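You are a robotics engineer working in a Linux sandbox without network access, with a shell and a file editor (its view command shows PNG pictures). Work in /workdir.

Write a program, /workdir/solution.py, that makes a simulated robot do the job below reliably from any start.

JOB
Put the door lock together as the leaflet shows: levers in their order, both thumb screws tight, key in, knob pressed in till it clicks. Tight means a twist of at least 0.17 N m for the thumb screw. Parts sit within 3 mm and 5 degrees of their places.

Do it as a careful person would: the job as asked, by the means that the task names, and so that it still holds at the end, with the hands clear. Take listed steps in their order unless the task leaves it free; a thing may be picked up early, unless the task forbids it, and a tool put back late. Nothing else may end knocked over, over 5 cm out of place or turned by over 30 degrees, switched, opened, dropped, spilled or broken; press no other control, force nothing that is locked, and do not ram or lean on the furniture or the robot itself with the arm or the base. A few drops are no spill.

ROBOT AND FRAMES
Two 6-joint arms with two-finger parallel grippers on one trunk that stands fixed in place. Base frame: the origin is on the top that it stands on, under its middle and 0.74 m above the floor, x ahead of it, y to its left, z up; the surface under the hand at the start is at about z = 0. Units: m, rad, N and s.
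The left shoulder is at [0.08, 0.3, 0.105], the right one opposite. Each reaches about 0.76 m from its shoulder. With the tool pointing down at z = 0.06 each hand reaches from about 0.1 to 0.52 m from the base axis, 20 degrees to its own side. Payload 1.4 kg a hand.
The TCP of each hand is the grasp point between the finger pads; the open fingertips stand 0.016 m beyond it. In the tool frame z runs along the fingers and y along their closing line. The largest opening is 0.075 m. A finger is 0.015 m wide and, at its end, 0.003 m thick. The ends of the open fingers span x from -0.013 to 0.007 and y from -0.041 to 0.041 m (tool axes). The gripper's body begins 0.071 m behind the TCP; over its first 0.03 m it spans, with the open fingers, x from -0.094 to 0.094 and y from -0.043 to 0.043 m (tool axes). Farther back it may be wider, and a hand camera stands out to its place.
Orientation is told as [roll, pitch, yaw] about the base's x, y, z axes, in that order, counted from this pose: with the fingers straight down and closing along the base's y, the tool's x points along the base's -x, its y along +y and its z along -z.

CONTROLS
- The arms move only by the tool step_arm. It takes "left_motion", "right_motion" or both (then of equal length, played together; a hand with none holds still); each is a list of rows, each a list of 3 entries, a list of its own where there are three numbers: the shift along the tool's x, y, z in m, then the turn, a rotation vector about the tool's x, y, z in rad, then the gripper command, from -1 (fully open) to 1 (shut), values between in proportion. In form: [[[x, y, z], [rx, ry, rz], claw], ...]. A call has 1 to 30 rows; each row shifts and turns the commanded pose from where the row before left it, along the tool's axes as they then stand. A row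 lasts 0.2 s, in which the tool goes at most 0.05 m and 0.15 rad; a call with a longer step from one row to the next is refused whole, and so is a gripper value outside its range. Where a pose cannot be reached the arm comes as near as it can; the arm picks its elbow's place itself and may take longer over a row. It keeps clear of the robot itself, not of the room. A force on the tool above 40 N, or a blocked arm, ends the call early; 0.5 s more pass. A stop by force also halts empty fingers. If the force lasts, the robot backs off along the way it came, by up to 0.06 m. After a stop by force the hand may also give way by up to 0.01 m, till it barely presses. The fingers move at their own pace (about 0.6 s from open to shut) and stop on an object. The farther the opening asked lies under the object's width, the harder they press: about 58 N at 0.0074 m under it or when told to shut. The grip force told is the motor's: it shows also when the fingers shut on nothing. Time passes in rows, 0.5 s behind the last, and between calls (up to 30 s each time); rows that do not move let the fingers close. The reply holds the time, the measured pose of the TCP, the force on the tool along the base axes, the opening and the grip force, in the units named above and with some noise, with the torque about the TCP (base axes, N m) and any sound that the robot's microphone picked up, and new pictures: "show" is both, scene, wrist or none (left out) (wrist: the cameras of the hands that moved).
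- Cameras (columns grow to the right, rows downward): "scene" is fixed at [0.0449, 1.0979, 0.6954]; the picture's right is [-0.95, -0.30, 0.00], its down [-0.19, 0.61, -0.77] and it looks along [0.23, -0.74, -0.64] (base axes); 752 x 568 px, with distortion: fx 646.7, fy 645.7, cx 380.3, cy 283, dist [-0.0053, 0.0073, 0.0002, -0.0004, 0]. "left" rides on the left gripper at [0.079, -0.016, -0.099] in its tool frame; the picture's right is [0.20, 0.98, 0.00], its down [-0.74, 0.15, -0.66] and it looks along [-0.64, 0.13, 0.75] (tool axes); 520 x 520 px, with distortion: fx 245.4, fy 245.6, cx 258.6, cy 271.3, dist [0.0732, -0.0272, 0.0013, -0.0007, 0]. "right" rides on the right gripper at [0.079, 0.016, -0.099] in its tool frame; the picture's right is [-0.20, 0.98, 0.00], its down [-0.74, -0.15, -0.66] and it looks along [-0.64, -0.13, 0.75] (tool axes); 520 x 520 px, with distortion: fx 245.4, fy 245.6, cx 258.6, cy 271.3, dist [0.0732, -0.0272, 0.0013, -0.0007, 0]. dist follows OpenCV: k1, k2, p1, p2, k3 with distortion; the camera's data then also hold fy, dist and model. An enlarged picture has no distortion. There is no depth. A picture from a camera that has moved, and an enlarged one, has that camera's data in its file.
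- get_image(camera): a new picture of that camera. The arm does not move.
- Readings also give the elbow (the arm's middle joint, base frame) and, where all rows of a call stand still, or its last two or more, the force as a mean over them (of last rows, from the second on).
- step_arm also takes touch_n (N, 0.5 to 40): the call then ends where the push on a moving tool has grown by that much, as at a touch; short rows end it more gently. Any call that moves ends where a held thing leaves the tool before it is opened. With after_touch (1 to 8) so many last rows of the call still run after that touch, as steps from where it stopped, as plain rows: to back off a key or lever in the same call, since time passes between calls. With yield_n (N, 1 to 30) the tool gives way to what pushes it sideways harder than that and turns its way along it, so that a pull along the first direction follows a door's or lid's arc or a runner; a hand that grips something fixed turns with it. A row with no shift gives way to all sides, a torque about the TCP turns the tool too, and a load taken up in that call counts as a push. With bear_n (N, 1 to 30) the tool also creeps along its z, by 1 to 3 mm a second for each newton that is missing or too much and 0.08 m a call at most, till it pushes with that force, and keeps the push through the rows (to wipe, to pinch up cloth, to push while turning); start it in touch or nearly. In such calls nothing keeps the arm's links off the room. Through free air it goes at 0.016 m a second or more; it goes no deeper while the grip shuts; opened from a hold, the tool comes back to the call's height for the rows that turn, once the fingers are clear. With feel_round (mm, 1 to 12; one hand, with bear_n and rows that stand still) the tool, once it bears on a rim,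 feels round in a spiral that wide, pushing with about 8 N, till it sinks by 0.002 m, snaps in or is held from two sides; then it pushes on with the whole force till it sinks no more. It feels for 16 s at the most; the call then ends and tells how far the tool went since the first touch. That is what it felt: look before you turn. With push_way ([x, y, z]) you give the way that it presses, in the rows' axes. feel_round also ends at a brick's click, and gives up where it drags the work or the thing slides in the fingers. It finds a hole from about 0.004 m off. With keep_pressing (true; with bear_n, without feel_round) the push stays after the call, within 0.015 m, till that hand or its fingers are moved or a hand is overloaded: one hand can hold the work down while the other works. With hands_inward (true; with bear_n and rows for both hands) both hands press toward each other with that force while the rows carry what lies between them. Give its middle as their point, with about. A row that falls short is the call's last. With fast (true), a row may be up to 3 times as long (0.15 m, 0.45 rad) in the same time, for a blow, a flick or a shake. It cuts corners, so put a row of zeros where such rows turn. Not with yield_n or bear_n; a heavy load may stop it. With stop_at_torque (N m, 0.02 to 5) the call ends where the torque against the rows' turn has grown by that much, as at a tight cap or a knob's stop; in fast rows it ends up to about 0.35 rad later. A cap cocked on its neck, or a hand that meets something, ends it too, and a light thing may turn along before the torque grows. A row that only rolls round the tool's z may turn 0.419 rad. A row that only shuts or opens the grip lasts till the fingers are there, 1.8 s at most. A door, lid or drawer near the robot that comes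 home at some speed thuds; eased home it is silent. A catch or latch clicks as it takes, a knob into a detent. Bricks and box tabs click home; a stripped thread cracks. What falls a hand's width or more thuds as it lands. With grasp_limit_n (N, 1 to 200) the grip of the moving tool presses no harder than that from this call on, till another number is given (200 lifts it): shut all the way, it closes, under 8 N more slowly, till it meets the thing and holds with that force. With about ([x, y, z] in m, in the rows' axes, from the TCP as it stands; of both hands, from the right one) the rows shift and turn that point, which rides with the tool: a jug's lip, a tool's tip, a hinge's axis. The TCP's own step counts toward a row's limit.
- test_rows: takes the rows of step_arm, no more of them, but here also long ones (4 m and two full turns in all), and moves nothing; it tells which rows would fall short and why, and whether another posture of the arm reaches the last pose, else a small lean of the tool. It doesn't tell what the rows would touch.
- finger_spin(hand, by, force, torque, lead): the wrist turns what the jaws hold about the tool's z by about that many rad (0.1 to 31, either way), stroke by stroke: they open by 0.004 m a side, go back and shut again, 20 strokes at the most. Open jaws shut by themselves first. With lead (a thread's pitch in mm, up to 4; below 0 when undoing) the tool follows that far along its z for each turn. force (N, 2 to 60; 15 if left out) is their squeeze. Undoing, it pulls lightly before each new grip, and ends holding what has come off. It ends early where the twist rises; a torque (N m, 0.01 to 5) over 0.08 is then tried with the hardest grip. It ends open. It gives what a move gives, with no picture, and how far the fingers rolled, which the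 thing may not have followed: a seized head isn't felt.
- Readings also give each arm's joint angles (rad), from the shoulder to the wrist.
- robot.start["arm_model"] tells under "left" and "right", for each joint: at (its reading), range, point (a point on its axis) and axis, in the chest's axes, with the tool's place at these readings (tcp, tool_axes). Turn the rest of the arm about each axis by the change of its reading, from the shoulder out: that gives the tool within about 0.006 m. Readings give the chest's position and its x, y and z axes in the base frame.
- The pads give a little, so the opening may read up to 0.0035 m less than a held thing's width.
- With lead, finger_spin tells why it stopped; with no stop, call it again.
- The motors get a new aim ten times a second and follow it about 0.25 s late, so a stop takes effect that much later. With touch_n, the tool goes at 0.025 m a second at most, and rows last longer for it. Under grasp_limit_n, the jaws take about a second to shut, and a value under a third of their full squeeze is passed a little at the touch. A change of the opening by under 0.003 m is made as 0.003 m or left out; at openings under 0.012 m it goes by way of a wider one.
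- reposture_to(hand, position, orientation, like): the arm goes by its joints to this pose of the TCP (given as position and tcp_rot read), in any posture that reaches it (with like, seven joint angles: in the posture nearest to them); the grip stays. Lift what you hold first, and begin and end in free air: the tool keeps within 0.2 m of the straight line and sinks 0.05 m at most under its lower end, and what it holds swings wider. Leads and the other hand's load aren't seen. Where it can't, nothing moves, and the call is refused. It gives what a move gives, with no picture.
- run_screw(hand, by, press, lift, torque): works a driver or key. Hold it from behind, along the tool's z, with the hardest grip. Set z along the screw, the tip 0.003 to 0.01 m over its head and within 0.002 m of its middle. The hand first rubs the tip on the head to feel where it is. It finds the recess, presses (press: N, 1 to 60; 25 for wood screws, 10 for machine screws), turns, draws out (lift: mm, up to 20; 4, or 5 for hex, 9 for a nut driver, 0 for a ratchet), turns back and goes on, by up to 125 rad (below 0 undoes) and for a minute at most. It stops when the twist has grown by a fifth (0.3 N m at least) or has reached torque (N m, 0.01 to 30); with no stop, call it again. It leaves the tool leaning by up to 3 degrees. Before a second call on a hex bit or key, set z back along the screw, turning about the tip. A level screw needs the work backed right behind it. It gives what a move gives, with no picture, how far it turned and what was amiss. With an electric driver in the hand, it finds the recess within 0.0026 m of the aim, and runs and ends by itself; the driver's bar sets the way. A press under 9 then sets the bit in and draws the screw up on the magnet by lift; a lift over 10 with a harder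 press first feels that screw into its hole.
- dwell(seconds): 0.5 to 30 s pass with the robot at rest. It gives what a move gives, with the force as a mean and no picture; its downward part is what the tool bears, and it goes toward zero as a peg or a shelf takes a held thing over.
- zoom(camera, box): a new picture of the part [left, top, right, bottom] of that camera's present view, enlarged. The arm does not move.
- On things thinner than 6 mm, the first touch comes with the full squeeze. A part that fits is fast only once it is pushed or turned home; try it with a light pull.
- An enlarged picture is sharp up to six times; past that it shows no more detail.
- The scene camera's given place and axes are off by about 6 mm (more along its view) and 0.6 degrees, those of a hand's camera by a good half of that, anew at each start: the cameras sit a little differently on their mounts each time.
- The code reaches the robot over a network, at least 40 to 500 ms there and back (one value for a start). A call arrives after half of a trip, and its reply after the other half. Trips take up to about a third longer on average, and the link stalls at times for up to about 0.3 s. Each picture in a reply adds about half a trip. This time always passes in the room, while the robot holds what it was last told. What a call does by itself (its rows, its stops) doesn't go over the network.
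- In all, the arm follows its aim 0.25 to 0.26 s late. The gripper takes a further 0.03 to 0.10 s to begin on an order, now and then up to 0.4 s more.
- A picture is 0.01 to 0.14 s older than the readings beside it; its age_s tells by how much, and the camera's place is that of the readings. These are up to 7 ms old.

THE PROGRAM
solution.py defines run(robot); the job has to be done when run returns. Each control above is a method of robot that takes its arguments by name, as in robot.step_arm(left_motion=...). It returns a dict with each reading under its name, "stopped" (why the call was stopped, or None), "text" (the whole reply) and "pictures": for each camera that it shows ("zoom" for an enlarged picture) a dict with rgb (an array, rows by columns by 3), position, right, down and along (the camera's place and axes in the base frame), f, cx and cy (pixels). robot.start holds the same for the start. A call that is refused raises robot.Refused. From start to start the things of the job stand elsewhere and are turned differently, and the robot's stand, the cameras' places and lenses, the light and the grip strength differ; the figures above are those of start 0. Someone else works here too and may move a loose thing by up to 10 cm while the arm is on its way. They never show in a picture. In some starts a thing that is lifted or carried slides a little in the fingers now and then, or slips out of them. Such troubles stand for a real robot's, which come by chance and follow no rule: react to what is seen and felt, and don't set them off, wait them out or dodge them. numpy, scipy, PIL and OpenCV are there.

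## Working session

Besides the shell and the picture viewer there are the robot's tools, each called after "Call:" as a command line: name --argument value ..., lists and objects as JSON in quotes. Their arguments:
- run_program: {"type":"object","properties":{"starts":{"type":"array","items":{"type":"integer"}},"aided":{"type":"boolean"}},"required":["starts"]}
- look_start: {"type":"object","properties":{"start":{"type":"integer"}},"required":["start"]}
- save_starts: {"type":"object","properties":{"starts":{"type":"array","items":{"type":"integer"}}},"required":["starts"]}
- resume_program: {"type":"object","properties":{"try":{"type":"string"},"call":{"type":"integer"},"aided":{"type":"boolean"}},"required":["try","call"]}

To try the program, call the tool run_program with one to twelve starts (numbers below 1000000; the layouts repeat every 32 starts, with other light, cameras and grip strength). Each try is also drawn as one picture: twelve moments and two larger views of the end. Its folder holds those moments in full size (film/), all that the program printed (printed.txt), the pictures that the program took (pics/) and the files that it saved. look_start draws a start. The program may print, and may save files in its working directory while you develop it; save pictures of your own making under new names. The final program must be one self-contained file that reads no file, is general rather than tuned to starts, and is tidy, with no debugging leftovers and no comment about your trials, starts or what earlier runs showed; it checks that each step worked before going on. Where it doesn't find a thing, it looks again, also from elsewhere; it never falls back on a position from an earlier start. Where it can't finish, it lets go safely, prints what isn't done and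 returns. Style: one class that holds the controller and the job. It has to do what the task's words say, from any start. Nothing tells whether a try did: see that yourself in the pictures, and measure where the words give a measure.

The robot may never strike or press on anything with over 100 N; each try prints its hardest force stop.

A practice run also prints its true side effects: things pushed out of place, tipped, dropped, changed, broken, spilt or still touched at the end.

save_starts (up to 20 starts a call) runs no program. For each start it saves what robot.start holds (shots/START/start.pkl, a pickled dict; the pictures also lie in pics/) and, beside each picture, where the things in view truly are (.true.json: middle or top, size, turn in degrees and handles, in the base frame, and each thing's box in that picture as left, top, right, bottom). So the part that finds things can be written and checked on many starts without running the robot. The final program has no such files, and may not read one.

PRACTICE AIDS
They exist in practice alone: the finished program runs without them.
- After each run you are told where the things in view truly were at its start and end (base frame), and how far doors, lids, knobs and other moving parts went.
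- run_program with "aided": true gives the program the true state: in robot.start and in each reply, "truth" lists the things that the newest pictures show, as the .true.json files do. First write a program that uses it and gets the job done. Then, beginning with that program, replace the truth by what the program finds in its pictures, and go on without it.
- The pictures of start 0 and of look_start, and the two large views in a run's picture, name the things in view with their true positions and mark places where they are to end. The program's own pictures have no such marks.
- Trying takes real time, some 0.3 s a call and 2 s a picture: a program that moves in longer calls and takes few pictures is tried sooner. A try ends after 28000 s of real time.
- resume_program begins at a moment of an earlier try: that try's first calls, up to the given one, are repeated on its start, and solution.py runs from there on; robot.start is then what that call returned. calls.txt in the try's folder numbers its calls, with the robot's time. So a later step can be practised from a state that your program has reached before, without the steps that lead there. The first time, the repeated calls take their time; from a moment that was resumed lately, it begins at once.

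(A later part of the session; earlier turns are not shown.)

```bash
cd /workdir; sed -n '200,$p' view/summ.txt | awk '/^[a-z]/{print; name=$0; delete seen; next} {k=$0; sub(/^ *[0-9]+ /,"",k); if(!(k in seen)){seen[k]=1; print}}' | sed 's/\[0.023, 0.023, 0.025\]//; s/\[0.046, 0.046, 0.084\]//' | head -170
```

```text
    1 [0.25, 0.064, 0.023] [0.1, 0.022, 0.004] -90.0 0 [0.021, 0.026]
    3 [0.2, 0.064, 0.023] [0.1, 0.022, 0.004] -90.0 0 [0.021, 0.026]
blued lock lever 31
    0 [0.255, 0.064, 0.023] [0.1, 0.022, 0.004] -90.0 0 [0.021, 0.026]
    1 [0.305, 0.064, 0.023] [0.1, 0.022, 0.004] -90.0 0 [0.021, 0.026]
lock cover 32
    0 [0.425, 0.035, 0.03] [0.152, 0.104, 0.018] -90.0 0 [0.021, 0.039]
    1 [0.475, 0.035, 0.03] [0.152, 0.104, 0.018] -90.0 0 [0.021, 0.039]
door key 26
    0 [0.205, 0.198, 0.05] [0.029, 0.006, 0.075] -90.0 4 [0.011, 0.088]
    1 [0.255, 0.198, 0.05] [0.029, 0.006, 0.075] -90.0 4 [0.011, 0.088]
thumb screw 61
    0 [0.408, 0.156, 0.025]  93.0 0 [0.012, 0.037]
    0 [0.3, 0.462, 0.025]  45.0 0 [0.012, 0.037]
    1 [0.511, 0.389, 0.025]  -157.0 0 [0.012, 0.037]
    1 [0.451, 0.394, 0.025]  104.0 0 [0.012, 0.037]
    2 [0.325, 0.433, 0.025]  -28.0 0 [0.012, 0.037]
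    2 [0.502, 0.417, 0.025]  -137.0 0 [0.012, 0.037]
    3 [0.109, 0.165, 0.013]  108.0 0 [0.0, 0.025]
    3 [0.325, -0.021, 0.025]  134.0 0 [0.012, 0.037]
    4 [0.265, 0.47, 0.025]  -74.0 0 [0.012, 0.037]
    5 [0.245, 0.195, 0.025]  -177.0 0 [0.012, 0.037]
    5 [0.361, 0.371, 0.025]  13.0 0 [0.012, 0.037]
    6 [0.439, 0.212, 0.025]  172.0 0 [0.012, 0.037]
    6 [0.283, 0.43, 0.025]  18.0 0 [0.012, 0.037]
    7 [0.284, 0.557, 0.025]  174.0 0 [0.012, 0.037]
    7 [0.219, 0.421, 0.025]  55.0 0 [0.012, 0.037]
    8 [0.194, 0.534, 0.025]  -35.0 0 [0.012, 0.037]
    8 [0.329, 0.437, 0.025]  -133.0 0 [0.012, 0.037]
    9 [0.452, 0.395, 0.025]  52.0 0 [0.012, 0.037]
    9 [0.19, 0.543, 0.025]  -105.0 0 [0.012, 0.037]
    10 [0.205, 0.534, 0.025]  92.0 0 [0.012, 0.037]
    10 [0.522, 0.145, 0.011]  98.0 90 [-0.003, 0.025]
    11 [0.395, 0.473, 0.025]  -91.0 0 [0.012, 0.037]
    11 [0.345, 0.541, 0.025]  12.0 0 [0.012, 0.037]
    12 [0.169, 0.146, 0.025]  -39.0 0 [0.012, 0.037]
    12 [0.465, 0.234, 0.025]  -13.0 0 [0.012, 0.037]
    13 [0.45, 0.226, 0.025]  -139.0 0 [0.012, 0.037]
    13 [0.247, 0.394, 0.025]  -177.0 0 [0.012, 0.037]
    14 [0.518, 0.25, 0.013]  -145.0 0 [0.0, 0.025]
    14 [0.448, 0.417, 0.025]  89.0 0 [0.012, 0.037]
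    15 [0.225, 0.612, 0.025]  -4.0 0 [0.012, 0.037]
    15 [0.114, 0.071, 0.013]  -8.0 0 [0.0, 0.025]
    16 [0.207, 0.578, 0.025]  2.0 0 [0.012, 0.037]
    16 [0.449, 0.187, 0.025]  -114.0 0 [0.012, 0.037]
    17 [0.206, 0.245, 0.025]  124.0 0 [0.012, 0.037]
    17 [0.506, 0.306, 0.009]  54.0 49 [-0.011, 0.03]
    18 [0.382, 0.384, 0.025]  -88.0 0 [0.012, 0.037]
    18 [0.246, 0.328, 0.025]  112.0 0 [0.012, 0.037]
    19 [0.473, 0.303, 0.025]  41.0 0 [0.012, 0.037]
    20 [0.203, 0.406, 0.025]  -113.0 0 [0.012, 0.037]
    20 [0.426, 0.221, 0.025]  -5.0 0 [0.012, 0.037]
    21 [0.416, 0.222, 0.025]  61.0 0 [0.012, 0.037]
    21 [0.138, 0.321, 0.013]  176.0 0 [0.0, 0.025]
    22 [0.483, 0.276, 0.025]  -77.0 0 [0.012, 0.037]
    22 [0.122, 0.374, 0.013]  101.0 0 [0.0, 0.025]
    23 [0.122, 0.15, 0.013]  94.0 0 [0.0, 0.025]
    23 [0.25, 0.309, 0.025]  85.0 0 [0.012, 0.037]
    24 [0.247, 0.368, 0.025]  87.0 0 [0.012, 0.037]
    25 [0.194, 0.508, 0.025]  56.0 0 [0.012, 0.037]
    25 [0.227, 0.381, 0.025]  11.0 0 [0.012, 0.037]
    26 [0.124, 0.435, 0.013]  120.0 0 [0.0, 0.025]
    26 [0.142, 0.056, 0.013]  -114.0 0 [0.0, 0.025]
    27 [0.248, 0.489, 0.025]  -115.0 0 [0.012, 0.037]
    27 [0.572, 0.235, 0.013]  172.0 0 [0.0, 0.025]
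    28 [0.45, 0.199, 0.025]  149.0 0 [0.012, 0.037]
    28 [0.286, 0.559, 0.025]  155.0 0 [0.012, 0.037]
    29 [0.266, 0.471, 0.025]  -155.0 0 [0.012, 0.037]
    29 [0.379, 0.355, 0.025]  -116.0 0 [0.012, 0.037]
    30 [0.137, 0.476, 0.011]  94.0 90 [-0.005, 0.027]
    30 [0.151, 0.365, 0.013]  -36.0 0 [0.0, 0.025]
    31 [0.131, 0.452, 0.013]  153.0 0 [0.0, 0.025]
    31 [0.458, 0.168, 0.025]  39.0 0 [0.012, 0.037]
door knob 31
    0 [0.335, 0.558, 0.028]  -87.0 75 [-0.014, 0.07]
    1 [0.357, 0.66, 0.02]  -62.0 84 [-0.007, 0.048]
    2 [0.332, 0.602, 0.027]  -128.0 73 [-0.007, 0.062]
    3 [0.314, 0.618, 0.027]  -4.0 73 [-0.007, 0.062]
    4 [0.302, 0.555, 0.027]  -92.0 73 [-0.007, 0.062]
    5 [0.37, 0.649, 0.024]  131.0 92 [0.0, 0.048]
    6 [0.345, 0.632, 0.028]  146.0 74 [-0.009, 0.064]
    7 [0.317, 0.607, 0.027]  -112.0 73 [-0.007, 0.062]
    8 [0.308, 0.603, 0.027]  91.0 73 [-0.007, 0.062]
    9 [0.311, 0.662, 0.02]  -88.0 84 [-0.007, 0.048]
    10 [0.311, 0.616, 0.027]  43.0 73 [-0.007, 0.062]
    11 [0.343, 0.604, 0.027]  98.0 73 [-0.007, 0.062]
    12 [0.294, 0.703, 0.016]  67.0 75 [-0.026, 0.059]
    13 [0.323, 0.569, 0.027]  -51.0 73 [-0.007, 0.062]
    14 [0.372, 0.62, 0.027]  93.0 73 [-0.01, 0.064]
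    15 [0.374, 0.608, 0.027]  -79.0 73 [-0.007, 0.062]
    16 [0.338, 0.65, 0.025]  26.0 69 [-0.012, 0.062]
    18 [0.355, 0.663, 0.02]  -55.0 84 [-0.007, 0.048]
    19 [0.428, 0.626, 0.027]  -112.0 75 [-0.009, 0.063]
    20 [0.372, 0.759, 0.016]  -75.0 74 [-0.025, 0.057]
    21 [0.392, 0.644, 0.024]  8.0 92 [-0.004, 0.051]
    22 [0.315, 0.668, 0.02]  -70.0 84 [-0.007, 0.048]
    23 [0.312, 0.584, 0.028]  -105.0 74 [-0.009, 0.064]
    24 [0.337, 0.712, 0.016]  178.0 74 [-0.025, 0.058]
    25 [0.379, 0.616, 0.028]  0.0 74 [-0.01, 0.065]
    26 [0.351, 0.693, 0.015]  -43.0 73 [-0.019, 0.05]
    27 [0.336, 0.642, 0.024]  149.0 92 [-0.004, 0.051]
    28 [0.292, 0.615, 0.027]  -128.0 73 [-0.007, 0.062]
    29 [0.357, 0.659, 0.022]  31.0 63 [-0.018, 0.062]
    30 [0.319, 0.572, 0.027]  -56.0 73 [-0.007, 0.062]
    31 [0.332, 0.623, 0.027]  -124.0 73 [-0.007, 0.062]
lock case 32
    0 [0.33, 0.25, 0.026] [0.152, 0.104, 0.027] -90.0 0 [0.012, 0.039]
    1 [0.38, 0.25, 0.026] [0.152, 0.104, 0.027] -90.0 0 [0.012, 0.039]
lock parts board 32
    0 [0.33, 0.25, 0.026] [0.8, 0.33, 0.052] -90.0 0 [0.0, 0.052]
    1 [0.38, 0.25, 0.026] [0.8, 0.33, 0.052] -90.0 0 [0.0, 0.052]
striped cloth 32
    0 [0.626, -0.116, 0.026] None None None None
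    1 [0.676, -0.116, 0.026] None None None None
door lock leaflet 28
    0 [0.6, 0.55, 0.133] [0.42, 0.193, 0.265] -90.0 0 [0.0, 0.265]
    3 [0.607, 0.54, 0.133] [0.42, 0.193, 0.265] -92.0 0 [0.0, 0.265]
    4 [0.607, 0.544, 0.133] [0.42, 0.193, 0.265] -89.0 0 [0.0, 0.265]
    6 [0.606, 0.547, 0.133] [0.42, 0.193, 0.265] -89.0 0 [0.0, 0.265]
    7 [0.61, 0.516, 0.133] [0.42, 0.193, 0.265] -91.0 0 [0.0, 0.265]
    8 [0.608, 0.564, 0.133] [0.42, 0.193, 0.265] -91.0 0 [0.0, 0.265]
    9 [0.608, 0.495, 0.133] [0.42, 0.193, 0.265] -91.0 0 [0.0, 0.265]
    13 [0.612, 0.578, 0.133] [0.42, 0.193, 0.265] -90.0 0 [0.0, 0.265]
    14 [0.611, 0.533, 0.133] [0.42, 0.193, 0.265] -88.0 0 [0.0, 0.265]
    15 [0.611, 0.503, 0.133] [0.42, 0.193, 0.265] -88.0 0 [0.0, 0.265]
    16 [0.614, 0.542, 0.133] [0.42, 0.193, 0.265] -91.0 0 [0.0, 0.265]
    17 [0.614, 0.55, 0.133] [0.42, 0.193, 0.265] -91.0 0 [0.0, 0.265]
    18 [0.605, 0.577, 0.133] [0.42, 0.193, 0.265] -89.0 0 [0.0, 0.265]
    19 [0.662, 0.513, 0.133] [0.42, 0.193, 0.265] -89.0 0 [0.0, 0.265]
    21 [0.603, 0.592, 0.133] [0.42, 0.193, 0.265] -90.0 0 [0.0, 0.265]
    22 [0.614, 0.543, 0.133] [0.42, 0.193, 0.265] -90.0 0 [0.0, 0.265]
    23 [0.609, 0.569, 0.133] [0.42, 0.193, 0.265] -92.0 0 [0.0, 0.265]
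    24 [0.604, 0.526, 0.133] [0.42, 0.193, 0.265] -89.0 0 [0.0, 0.265]
    25 [0.611, 0.573, 0.133] [0.42, 0.193, 0.265] -88.0 0 [0.0, 0.265]
    26 [0.609, 0.562, 0.133] [0.42, 0.193, 0.265] -91.0 0 [0.0, 0.265]
    28 [0.608, 0.529, 0.133] [0.42, 0.193, 0.265] -89.0 0 [0.0, 0.265]
    29 [0.613, 0.549, 0.133] [0.42, 0.193, 0.265] -90.0 0 [0.0, 0.265]
    30 [0.616, 0.545, 0.133] [0.42, 0.193, 0.265] -90.0 0 [0.0, 0.265]
    31 [0.606, 0.564, 0.133] [0.42, 0.193, 0.265] -89.0 0 [0.0, 0.265]
```

```bash
cd /workdir; cat > solution.py <<'E'
import numpy as np
def run(robot):
    for b in ([330,40,530,260],[370,45,450,125],[430,70,520,160],[340,110,440,200],[420,140,510,230],[335,160,470,260],[330,260,460,355],[240,260,360,350],[350,340,490,440],[450,310,550,395],[245,185,345,260],[330,200,430,290]):
        r=robot.zoom(camera='scene',box=b)
        p=r['pictures']['zoom']
        print({k:(v.shape if k=='rgb' else v) for k,v in p.items()}, r['text'][:300])
E
```

```text
(no output)
```

Call:
run_program --starts '[1]'

```text
start 1: the program ran to its end; ended at 2 s after 12 calls; force stops 0; side effects: none; picture: runs/004_start1/film.png
truly, at the start (base frame, m): latch bolt middle [0.205, 0.369, 0.018], turned -96.0 degrees; spindle follower middle [0.334, 0.375, 0.026], turned -168.0 degrees; coil spring middle [0.371, 0.543, 0.018], turned -99.0 degrees; dead bolt middle [0.511, 0.492, 0.022], turned 76.0 degrees; brass lock lever middle [0.36, 0.064, 0.023], turned -90.0 degrees; copper lock lever middle [0.25, 0.064, 0.023], turned -90.0 degrees; blued lock lever middle [0.305, 0.064, 0.023], turned -90.0 degrees; lock cover middle [0.475, 0.035, 0.03], turned -90.0 degrees; door key middle [0.255, 0.198, 0.05], turned -90.0 degrees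; thumb screw middle [0.511, 0.389, 0.025], turned -157.0 degrees; thumb screw middle [0.451, 0.394, 0.025], turned 104.0 degrees; door knob middle [0.357, 0.66, 0.02], turned -62.0 degrees; striped cloth middle [0.676, -0.116, 0.026], its own corners [[0.608, -0.107, 0.001], [0.671, -0.235, 0.001], [0.654, -0.209, 0.057], [0.703, 0.046, 0.001]], 18% lying open; lock case middle [0.38, 0.25, 0.026], turned -90.0 degrees; lock parts board middle [0.38, 0.25, 0.026], turned -90.0 degrees
truly, at the end (base frame, m): latch bolt middle [0.205, 0.369, 0.018], turned -96.0 degrees; spindle follower middle [0.334, 0.375, 0.026], turned -168.0 degrees; coil spring middle [0.371, 0.543, 0.018], turned -99.0 degrees; dead bolt middle [0.511, 0.492, 0.022], turned 76.0 degrees; brass lock lever middle [0.36, 0.064, 0.023], turned -90.0 degrees; copper lock lever middle [0.25, 0.064, 0.023], turned -90.0 degrees; blued lock lever middle [0.305, 0.064, 0.023], turned -90.0 degrees; lock cover middle [0.475, 0.035, 0.03], turned -90.0 degrees; door key middle [0.255, 0.198, 0.05], turned -90.0 degrees; thumb screw middle [0.511, 0.389, 0.025], turned -157.0 degrees; thumb screw middle [0.451, 0.394, 0.025], turned 104.0 degrees; door knob middle [0.357, 0.66, 0.02], turned -62.0 degrees; striped cloth middle [0.676, -0.116, 0.026], its own corners [[0.608, -0.107, 0.001], [0.671, -0.235, 0.001], [0.654, -0.209, 0.057], [0.703, 0.046, 0.001]], 18% lying open; lock case middle [0.38, 0.25, 0.026], turned -90.0 degrees; lock parts board middle [0.38, 0.25, 0.026], turned -90.0 degrees
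 6.28 times; it has an f, cx and cy of its own
{'position': array([-0.1407, -0.5605,  0.7634]), 'right': array([ 0.8518, -0.5238,  0.    ]), 'down': array([-0.3065, -0.4985, -0.8109]), 'along': array([ 0.4248,  0.6908, -0.5852]), 'f': 4506.2, 'cx': -156.9, 'cy': 900.8, 'age_s': 0.094, 'rgb': (567, 752, 3)} 6.28 times; it has an f, cx and cy of its own
{'position': array([-0.1407, -0.5605,  0.7634]), 'right': array([ 0.8518, -0.5238,  0.    ]), 'down': array([-0.3065, -0.4985, -0.8109]), 'along': array([ 0.4248,  0.6908, -0.5852]), 'f': 3992.5, 'cx': 252.0, 'cy': 690.9, 'age_s': 0.091, 'rgb': (567, 752, 3)} 5.57 times; it has an f, cx and cy of its own
{'position': array([-0.1407, -0.5605,  0.7634]), 'right': array([ 0.8518, -0.5238,  0.    ]), 'down': array([-0.3065, -0.4985, -0.8109]), 'along': array([ 0.4248,  0.6908, -0.5852]), 'f': 4148.4, 'cx': 290.8, 'cy': 141.5, 'age_s': 0.065, 'rgb': (567, 752, 3)} 5.79 times; it has an f, cx and cy of its own
{'position': array([-0.1407, -0.5605,  0.7634]), 'right': array([ 0.8518, -0.5238,  0.    ]), 'down': array([-0.3065, -0.4985, -0.8109]), 'along': array([ 0.4248,  0.6908, -0.5852]), 'f': 4493.9, 'cx': 879.2, 'cy': 145.4, 'age_s': 0.095, 'rgb': (567, 752, 3)} 6.27 times; it has an f, cx and cy of its own
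{'position': array([-0.1407, -0.5605,  0.7634]), 'right': array([ 0.8518, -0.5238,  0.    ]), 'down': array([-0.3065, -0.4985, -0.8109]), 'along': array([ 0.4248,  0.6908, -0.5852]), 'f': 3850.1, 'cx': 162.6, 'cy': -292.2, 'age_s': 0.068, 'rgb': (567, 752, 3)} 5.37 times; it has an f, cx and cy of its own
{'position': array([-0.1407, -0.5605,  0.7634]), 'right': array([ 0.8518, -0.5238,  0.    ]), 'down': array([-0.3065, -0.4985, -0.8109]), 'along': array([ 0.4248,  0.6908, -0.5852]), 'f': 4774.8, 'cx': -421.5, 'cy': -180.4, 'age_s': 0.095, 'rgb': (567, 752, 3)} 6.66 times; it has an f, cx and cy of its own
{'position': array([-0.1407, -0.5605,  0.7634]), 'right': array([ 0.8518, -0.5238,  0.    ]), 'down': array([-0.3065, -0.4985, -0.8109]), 'along': array([ 0.4248,  0.6908, -0.5852]), 'f': 5392.0, 'cx': 1017.3, 'cy': 739.5, 'age_s': 0.069, 'rgb': (567, 752, 3)} 7.52 times; it has an f, cx and cy of its own
{'position': array([-0.1407, -0.5605,  0.7634]), 'right': array([ 0.8518, -0.5238,  0.    ]), 'down': array([-0.3065, -0.4985, -0.8109]), 'along': array([ 0.4248,  0.6908, -0.5852]), 'f': 4510.2, 'cx': 377.7, 'cy': 523.0, 'age_s': 0.066, 'rgb': (567, 752, 3)} 6.29 times; it has an f, cx and cy of its own
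```

```bash
cd /workdir; ls runs/004_start1 runs/004_start1/*; cat runs/004_start1/calls.txt | head
```

```text
runs/004_start1/calls.txt
runs/004_start1/film.png
runs/004_start1/printed.txt
runs/004_start1/solution.py

runs/004_start1:
calls.txt
film
film.png
pics
printed.txt
solution.py

runs/004_start1/film:
00_0s.png
01_0s.png
02_0s.png
03_0s.png
04_0s.png
05_0s.png
06_2s.png
07_2s.png
08_2s.png
09_2s.png
10_2s.png
11_2s.png

runs/004_start1/pics:
000_left.json
000_left.png
000_right.json
000_right.png
000_scene.json
000_scene.png
001_zoom.json
001_zoom.png
002_zoom.json
002_zoom.png
003_zoom.json
003_zoom.png
004_zoom.json
004_zoom.png
005_zoom.json
005_zoom.png
006_zoom.json
006_zoom.png
007_zoom.json
007_zoom.png
008_zoom.json
008_zoom.png
009_zoom.json
009_zoom.png
010_zoom.json
010_zoom.png
011_zoom.json
011_zoom.png
012_zoom.json
012_zoom.png
1 0.1 s zoom
2 0.2 s zoom
3 0.3 s zoom
4 0.5 s zoom
5 0.6 s zoom
6 0.8 s zoom
7 0.9 s zoom
8 1.0 s zoom
9 1.2 s zoom
10 1.3 s zoom
```

View /workdir/runs/004_start1/pics/001_zoom.png

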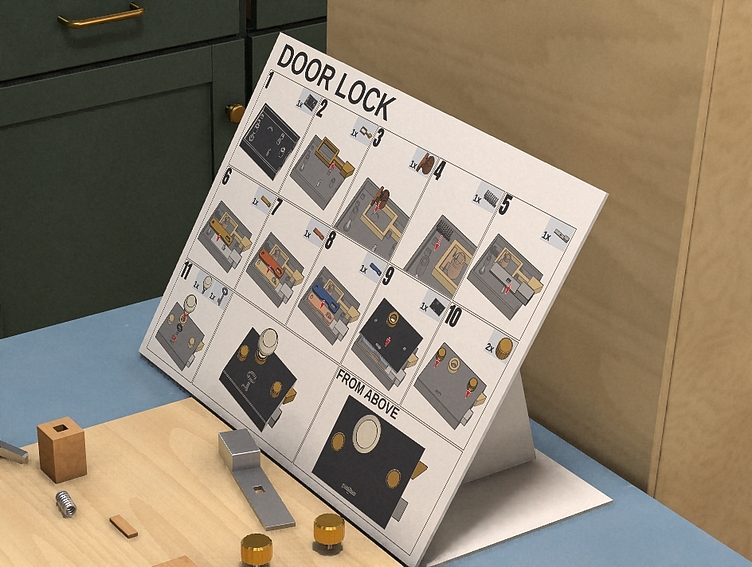

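View /workdir/runs/004_start1/pics/006_zoom.png

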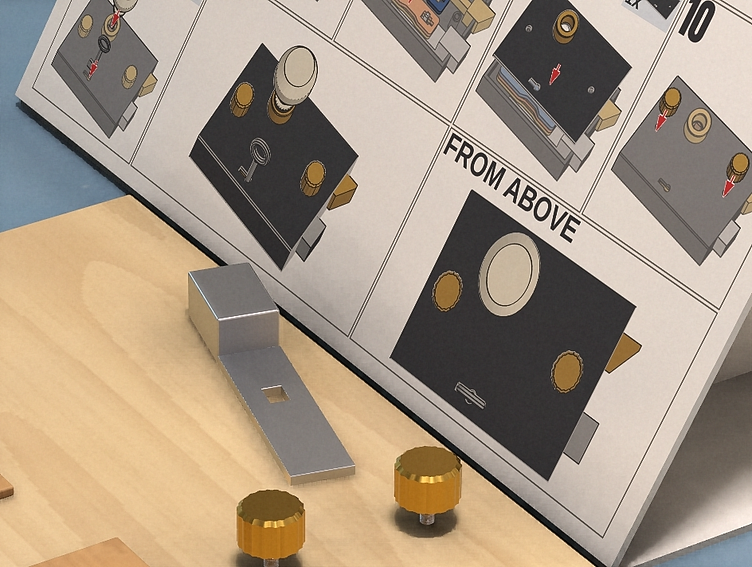

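View /workdir/runs/004_start1/pics/007_zoom.png

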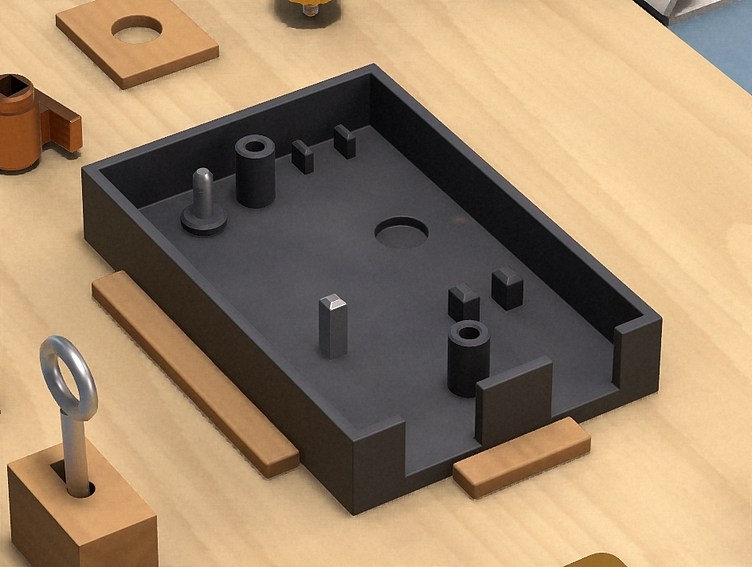

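View /workdir/runs/004_start1/film.png

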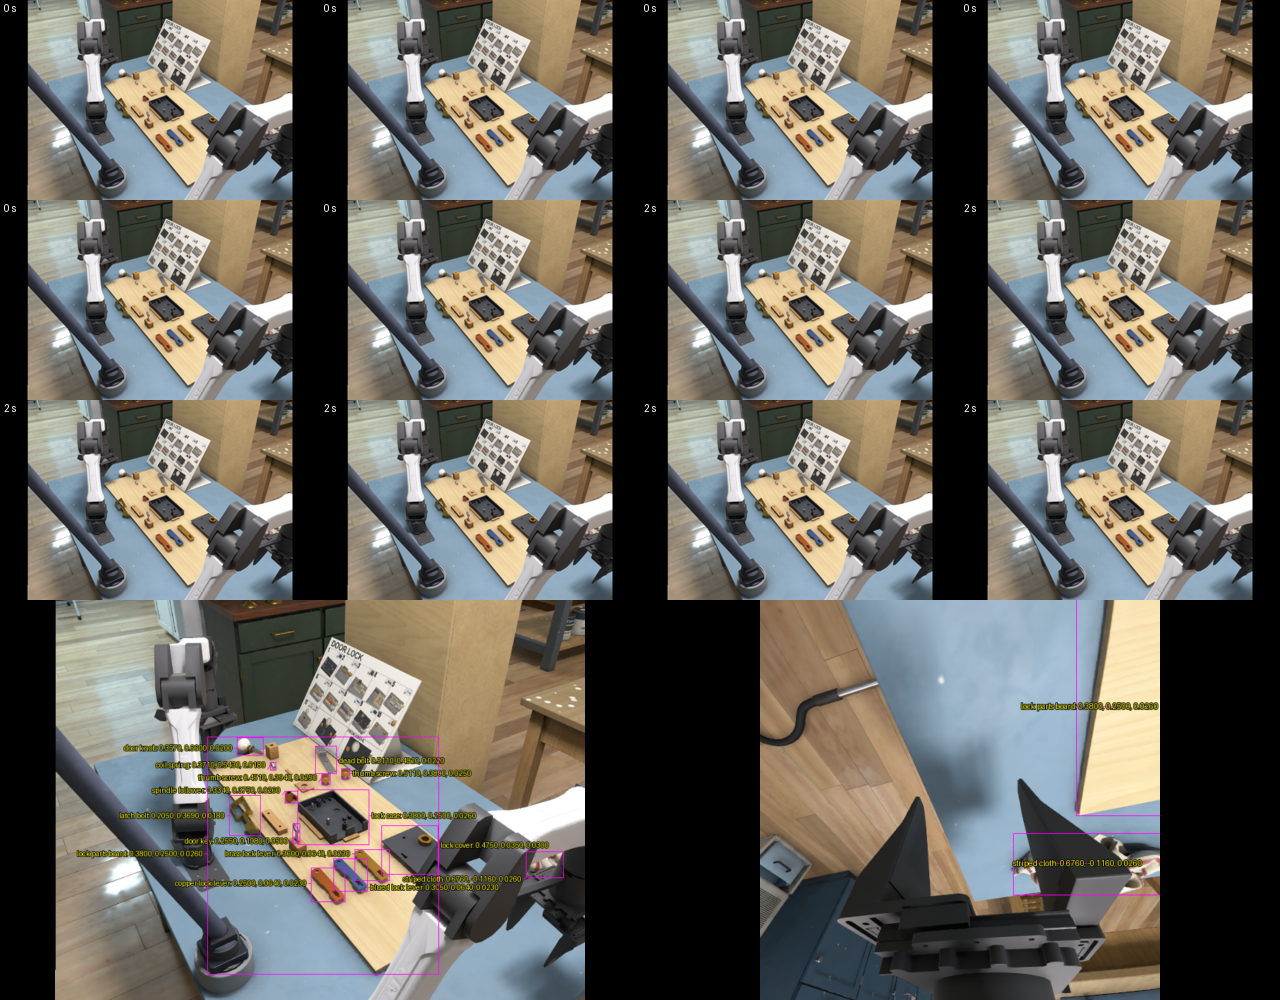

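View /workdir/runs/004_start1/pics/002_zoom.png

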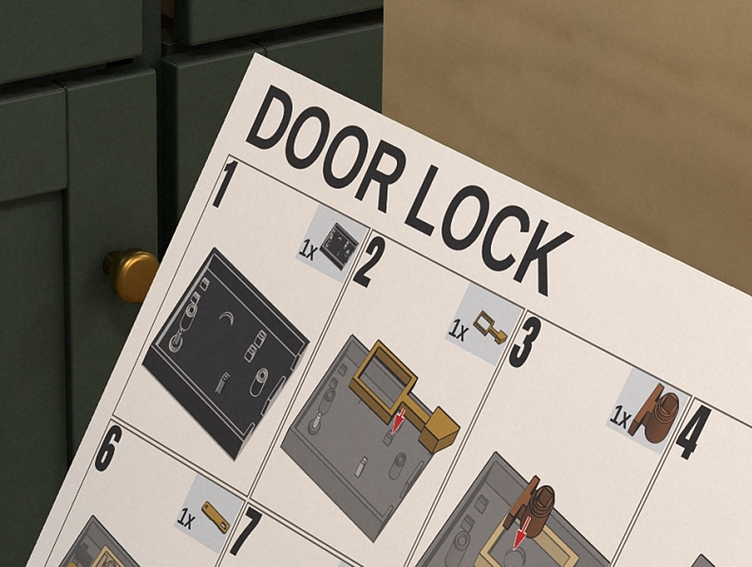

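View /workdir/runs/004_start1/pics/003_zoom.png

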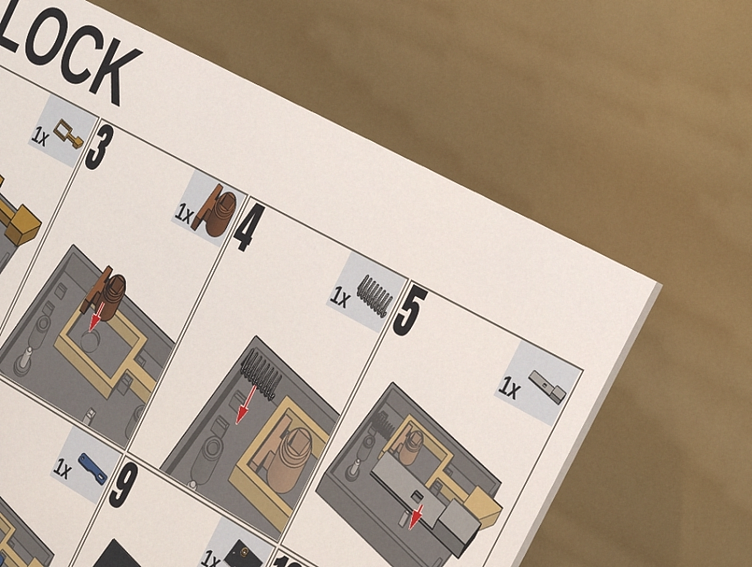

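View /workdir/runs/004_start1/pics/004_zoom.png

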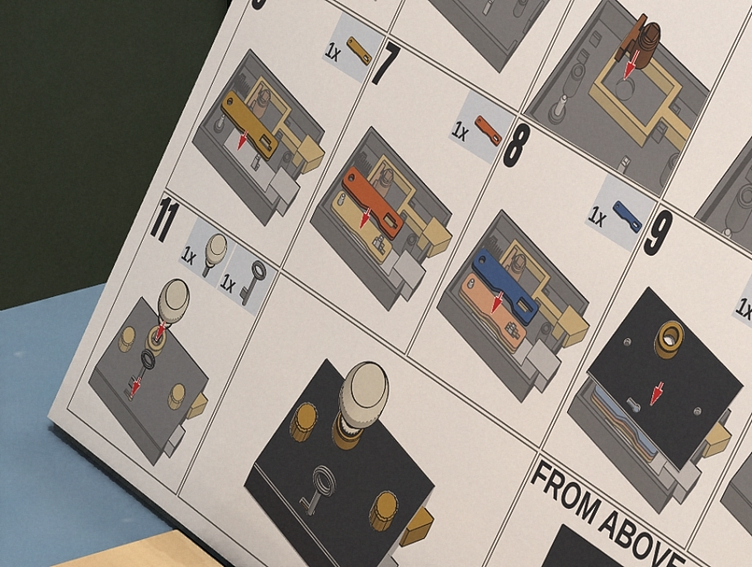

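View /workdir/runs/004_start1/pics/008_zoom.png

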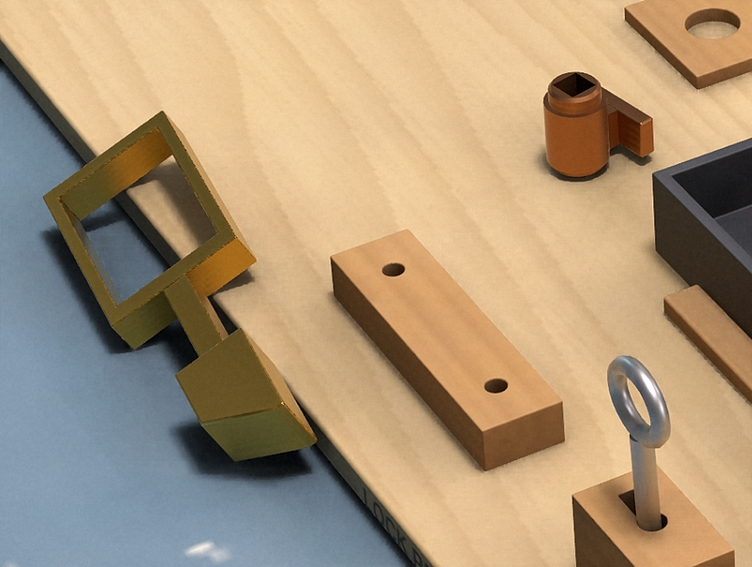

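View /workdir/runs/004_start1/pics/009_zoom.png

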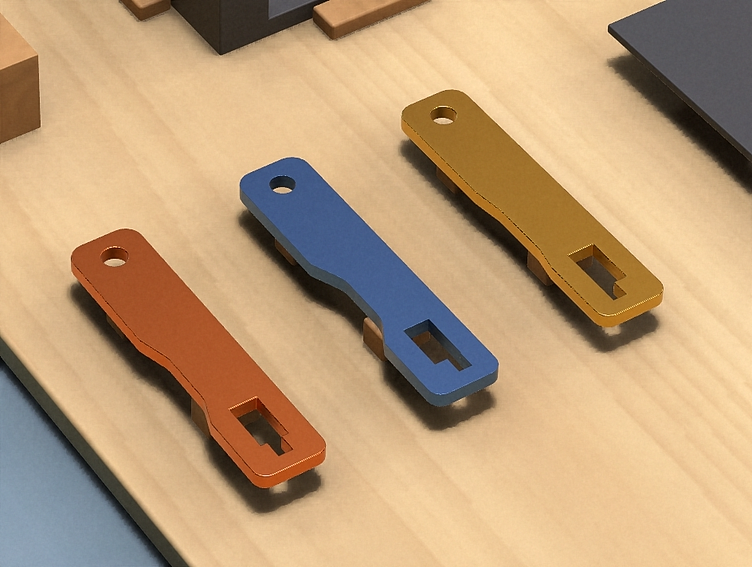

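View /workdir/runs/004_start1/pics/010_zoom.png

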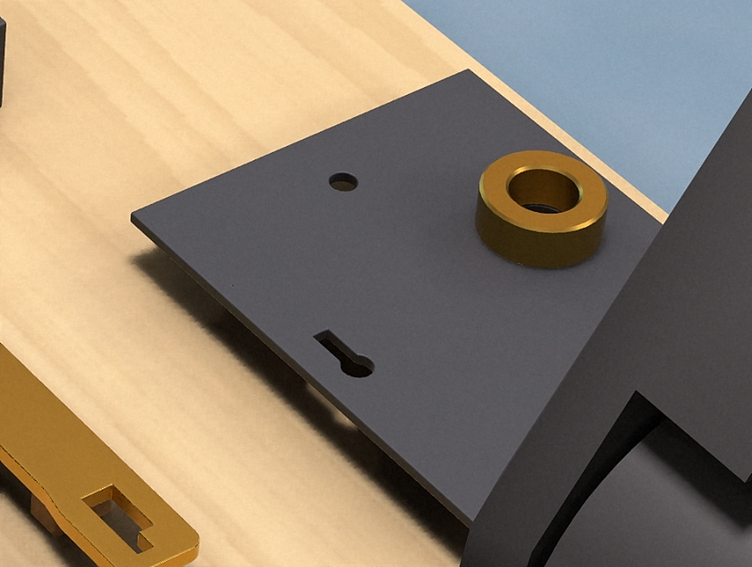

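View /workdir/runs/004_start1/pics/011_zoom.png

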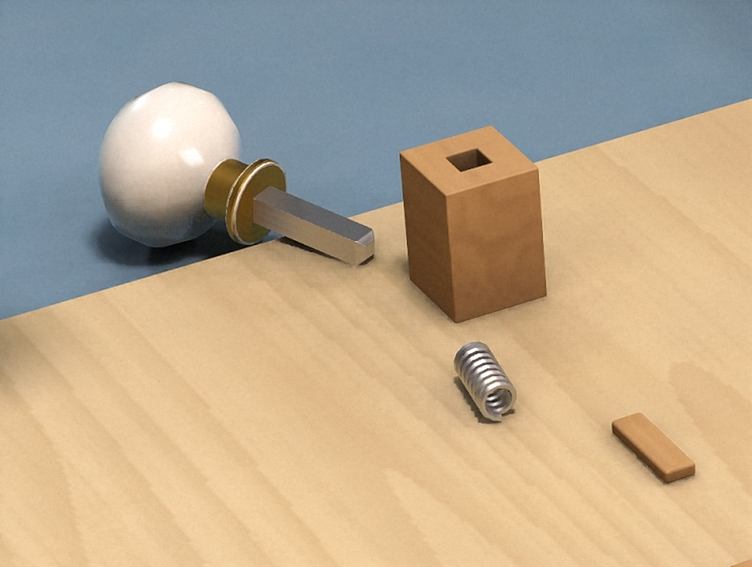

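```bash
cd /workdir; cat > tools/mont.py <<'E'
import sys,cv2,numpy as np
def mont(ims,cols,w,labels=None):
    out=[]
    h=int(w*ims[0].shape[0]/ims[0].shape[1])
    for i,im in enumerate(ims):
        s=min(w/im.shape[1],h/im.shape[0])
        r=cv2.resize(im,None,fx=s,fy=s,interpolation=cv2.INTER_AREA)[:h,:w]
        t=np.zeros((h,w,3),np.uint8); t[:r.shape[0],:r.shape[1]]=r
        if labels: cv2.putText(t,str(labels[i]),(3,14),0,0.5,(0,0,255),1,cv2.LINE_AA)
        out.append(t)
    while len(out)%cols: out.append(np.zeros_like(out[0]))
    return np.vstack([np.hstack(out[i:i+cols]) for i in range(0,len(out),cols)])
if __name__=='__main__':
    o,cols,w=sys.argv[1],int(sys.argv[2]),int(sys.argv[3]); fs=sys.argv[4:]
    cv2.imwrite(o,mont([cv2.imread(f) for f in fs],cols,w,[f.split('/')[1][-9:]+'/'+f.split('/')[-1][:-4] if f.count('/')>1 else f.split('/')[-1][:-4] for f in fs]))
E
python3 tools/mont.py view/m.jpg 4 400 $(for s in 2 3 4 5 7 9 10 13 14 17 20 22 25 28 29 30; do echo shots/$s/pics/000_scene.png; done)
```

```text
(no output)
```

View /workdir/view/m.jpg

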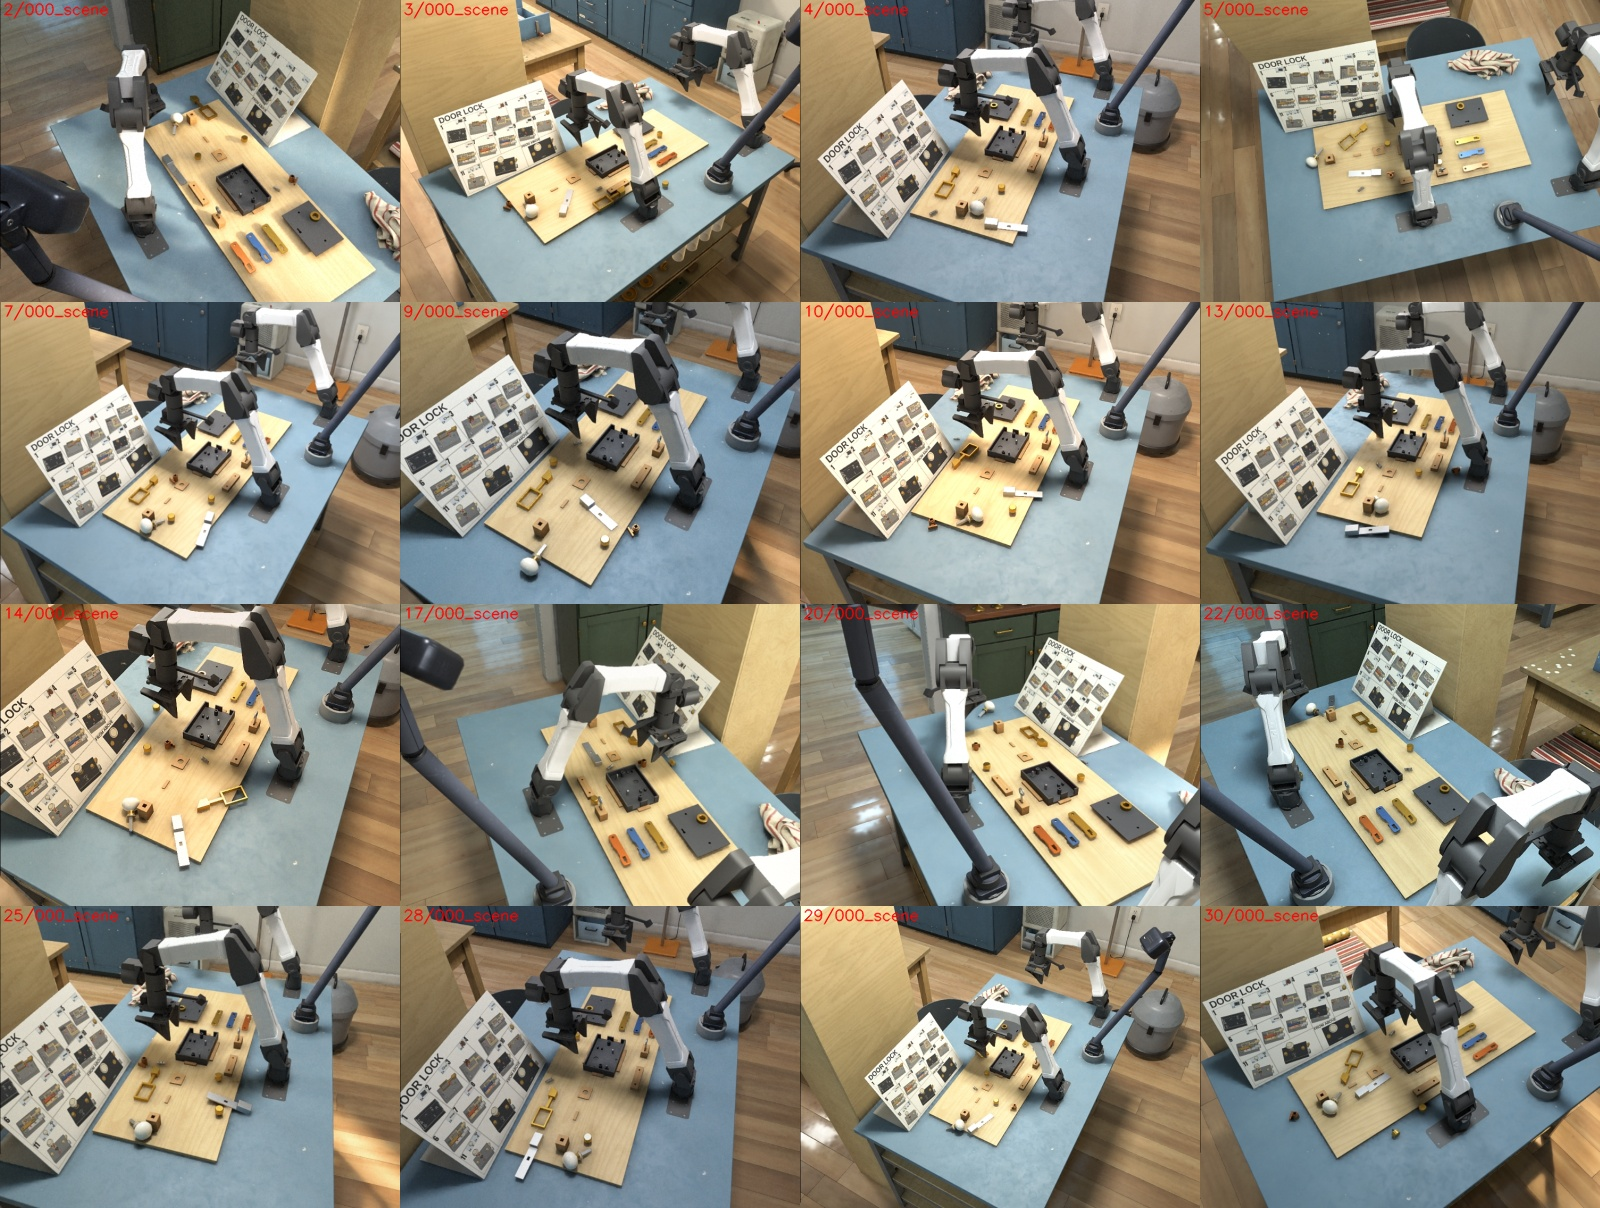

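```bash
cd /workdir; cat > solution.py <<'E'
import numpy as np, os, json, pickle, time
def run(robot):
    print(os.getcwd(), os.path.exists('/workdir/tools/mont.py'), os.cpu_count())
    tr=robot.start['truth']
    print(type(tr), str(tr)[:400])
    things = tr['things'] if isinstance(tr,dict) and 'things' in tr else tr
    p=robot.start['pictures']['scene']
    def proj(P):
        d=np.array(P)-p['position']; z=d@p['along']
        return np.array([p['cx']+p['f']*(d@p['right'])/z, p['cy']+p['f']*(d@p['down'])/z]), z
    out=[]
    t0=time.time()
    for t in things:
        if t['name'] in ('striped cloth','lock parts board','brass lock lever','copper lock lever'): continue
        c,z=proj(t['centre'])
        if not(0<c[0]<752 and 0<c[1]<568): continue
        w=63 if 'leaflet' not in t['name'] else 120
        b=[c[0]-w,c[1]-w*.755,c[0]+w,c[1]+w*.755]
        b=[int(max(0,b[0])),int(max(0,b[1])),int(min(752,b[2])),int(min(568,b[3]))]
        r=robot.zoom(camera='scene',box=b)
        out.append((t,r['pictures']['zoom']))
    print(time.time()-t0, len(out))
    pickle.dump((things,out),open('zooms.pkl','wb'))
E
```

```text
(no output)
```

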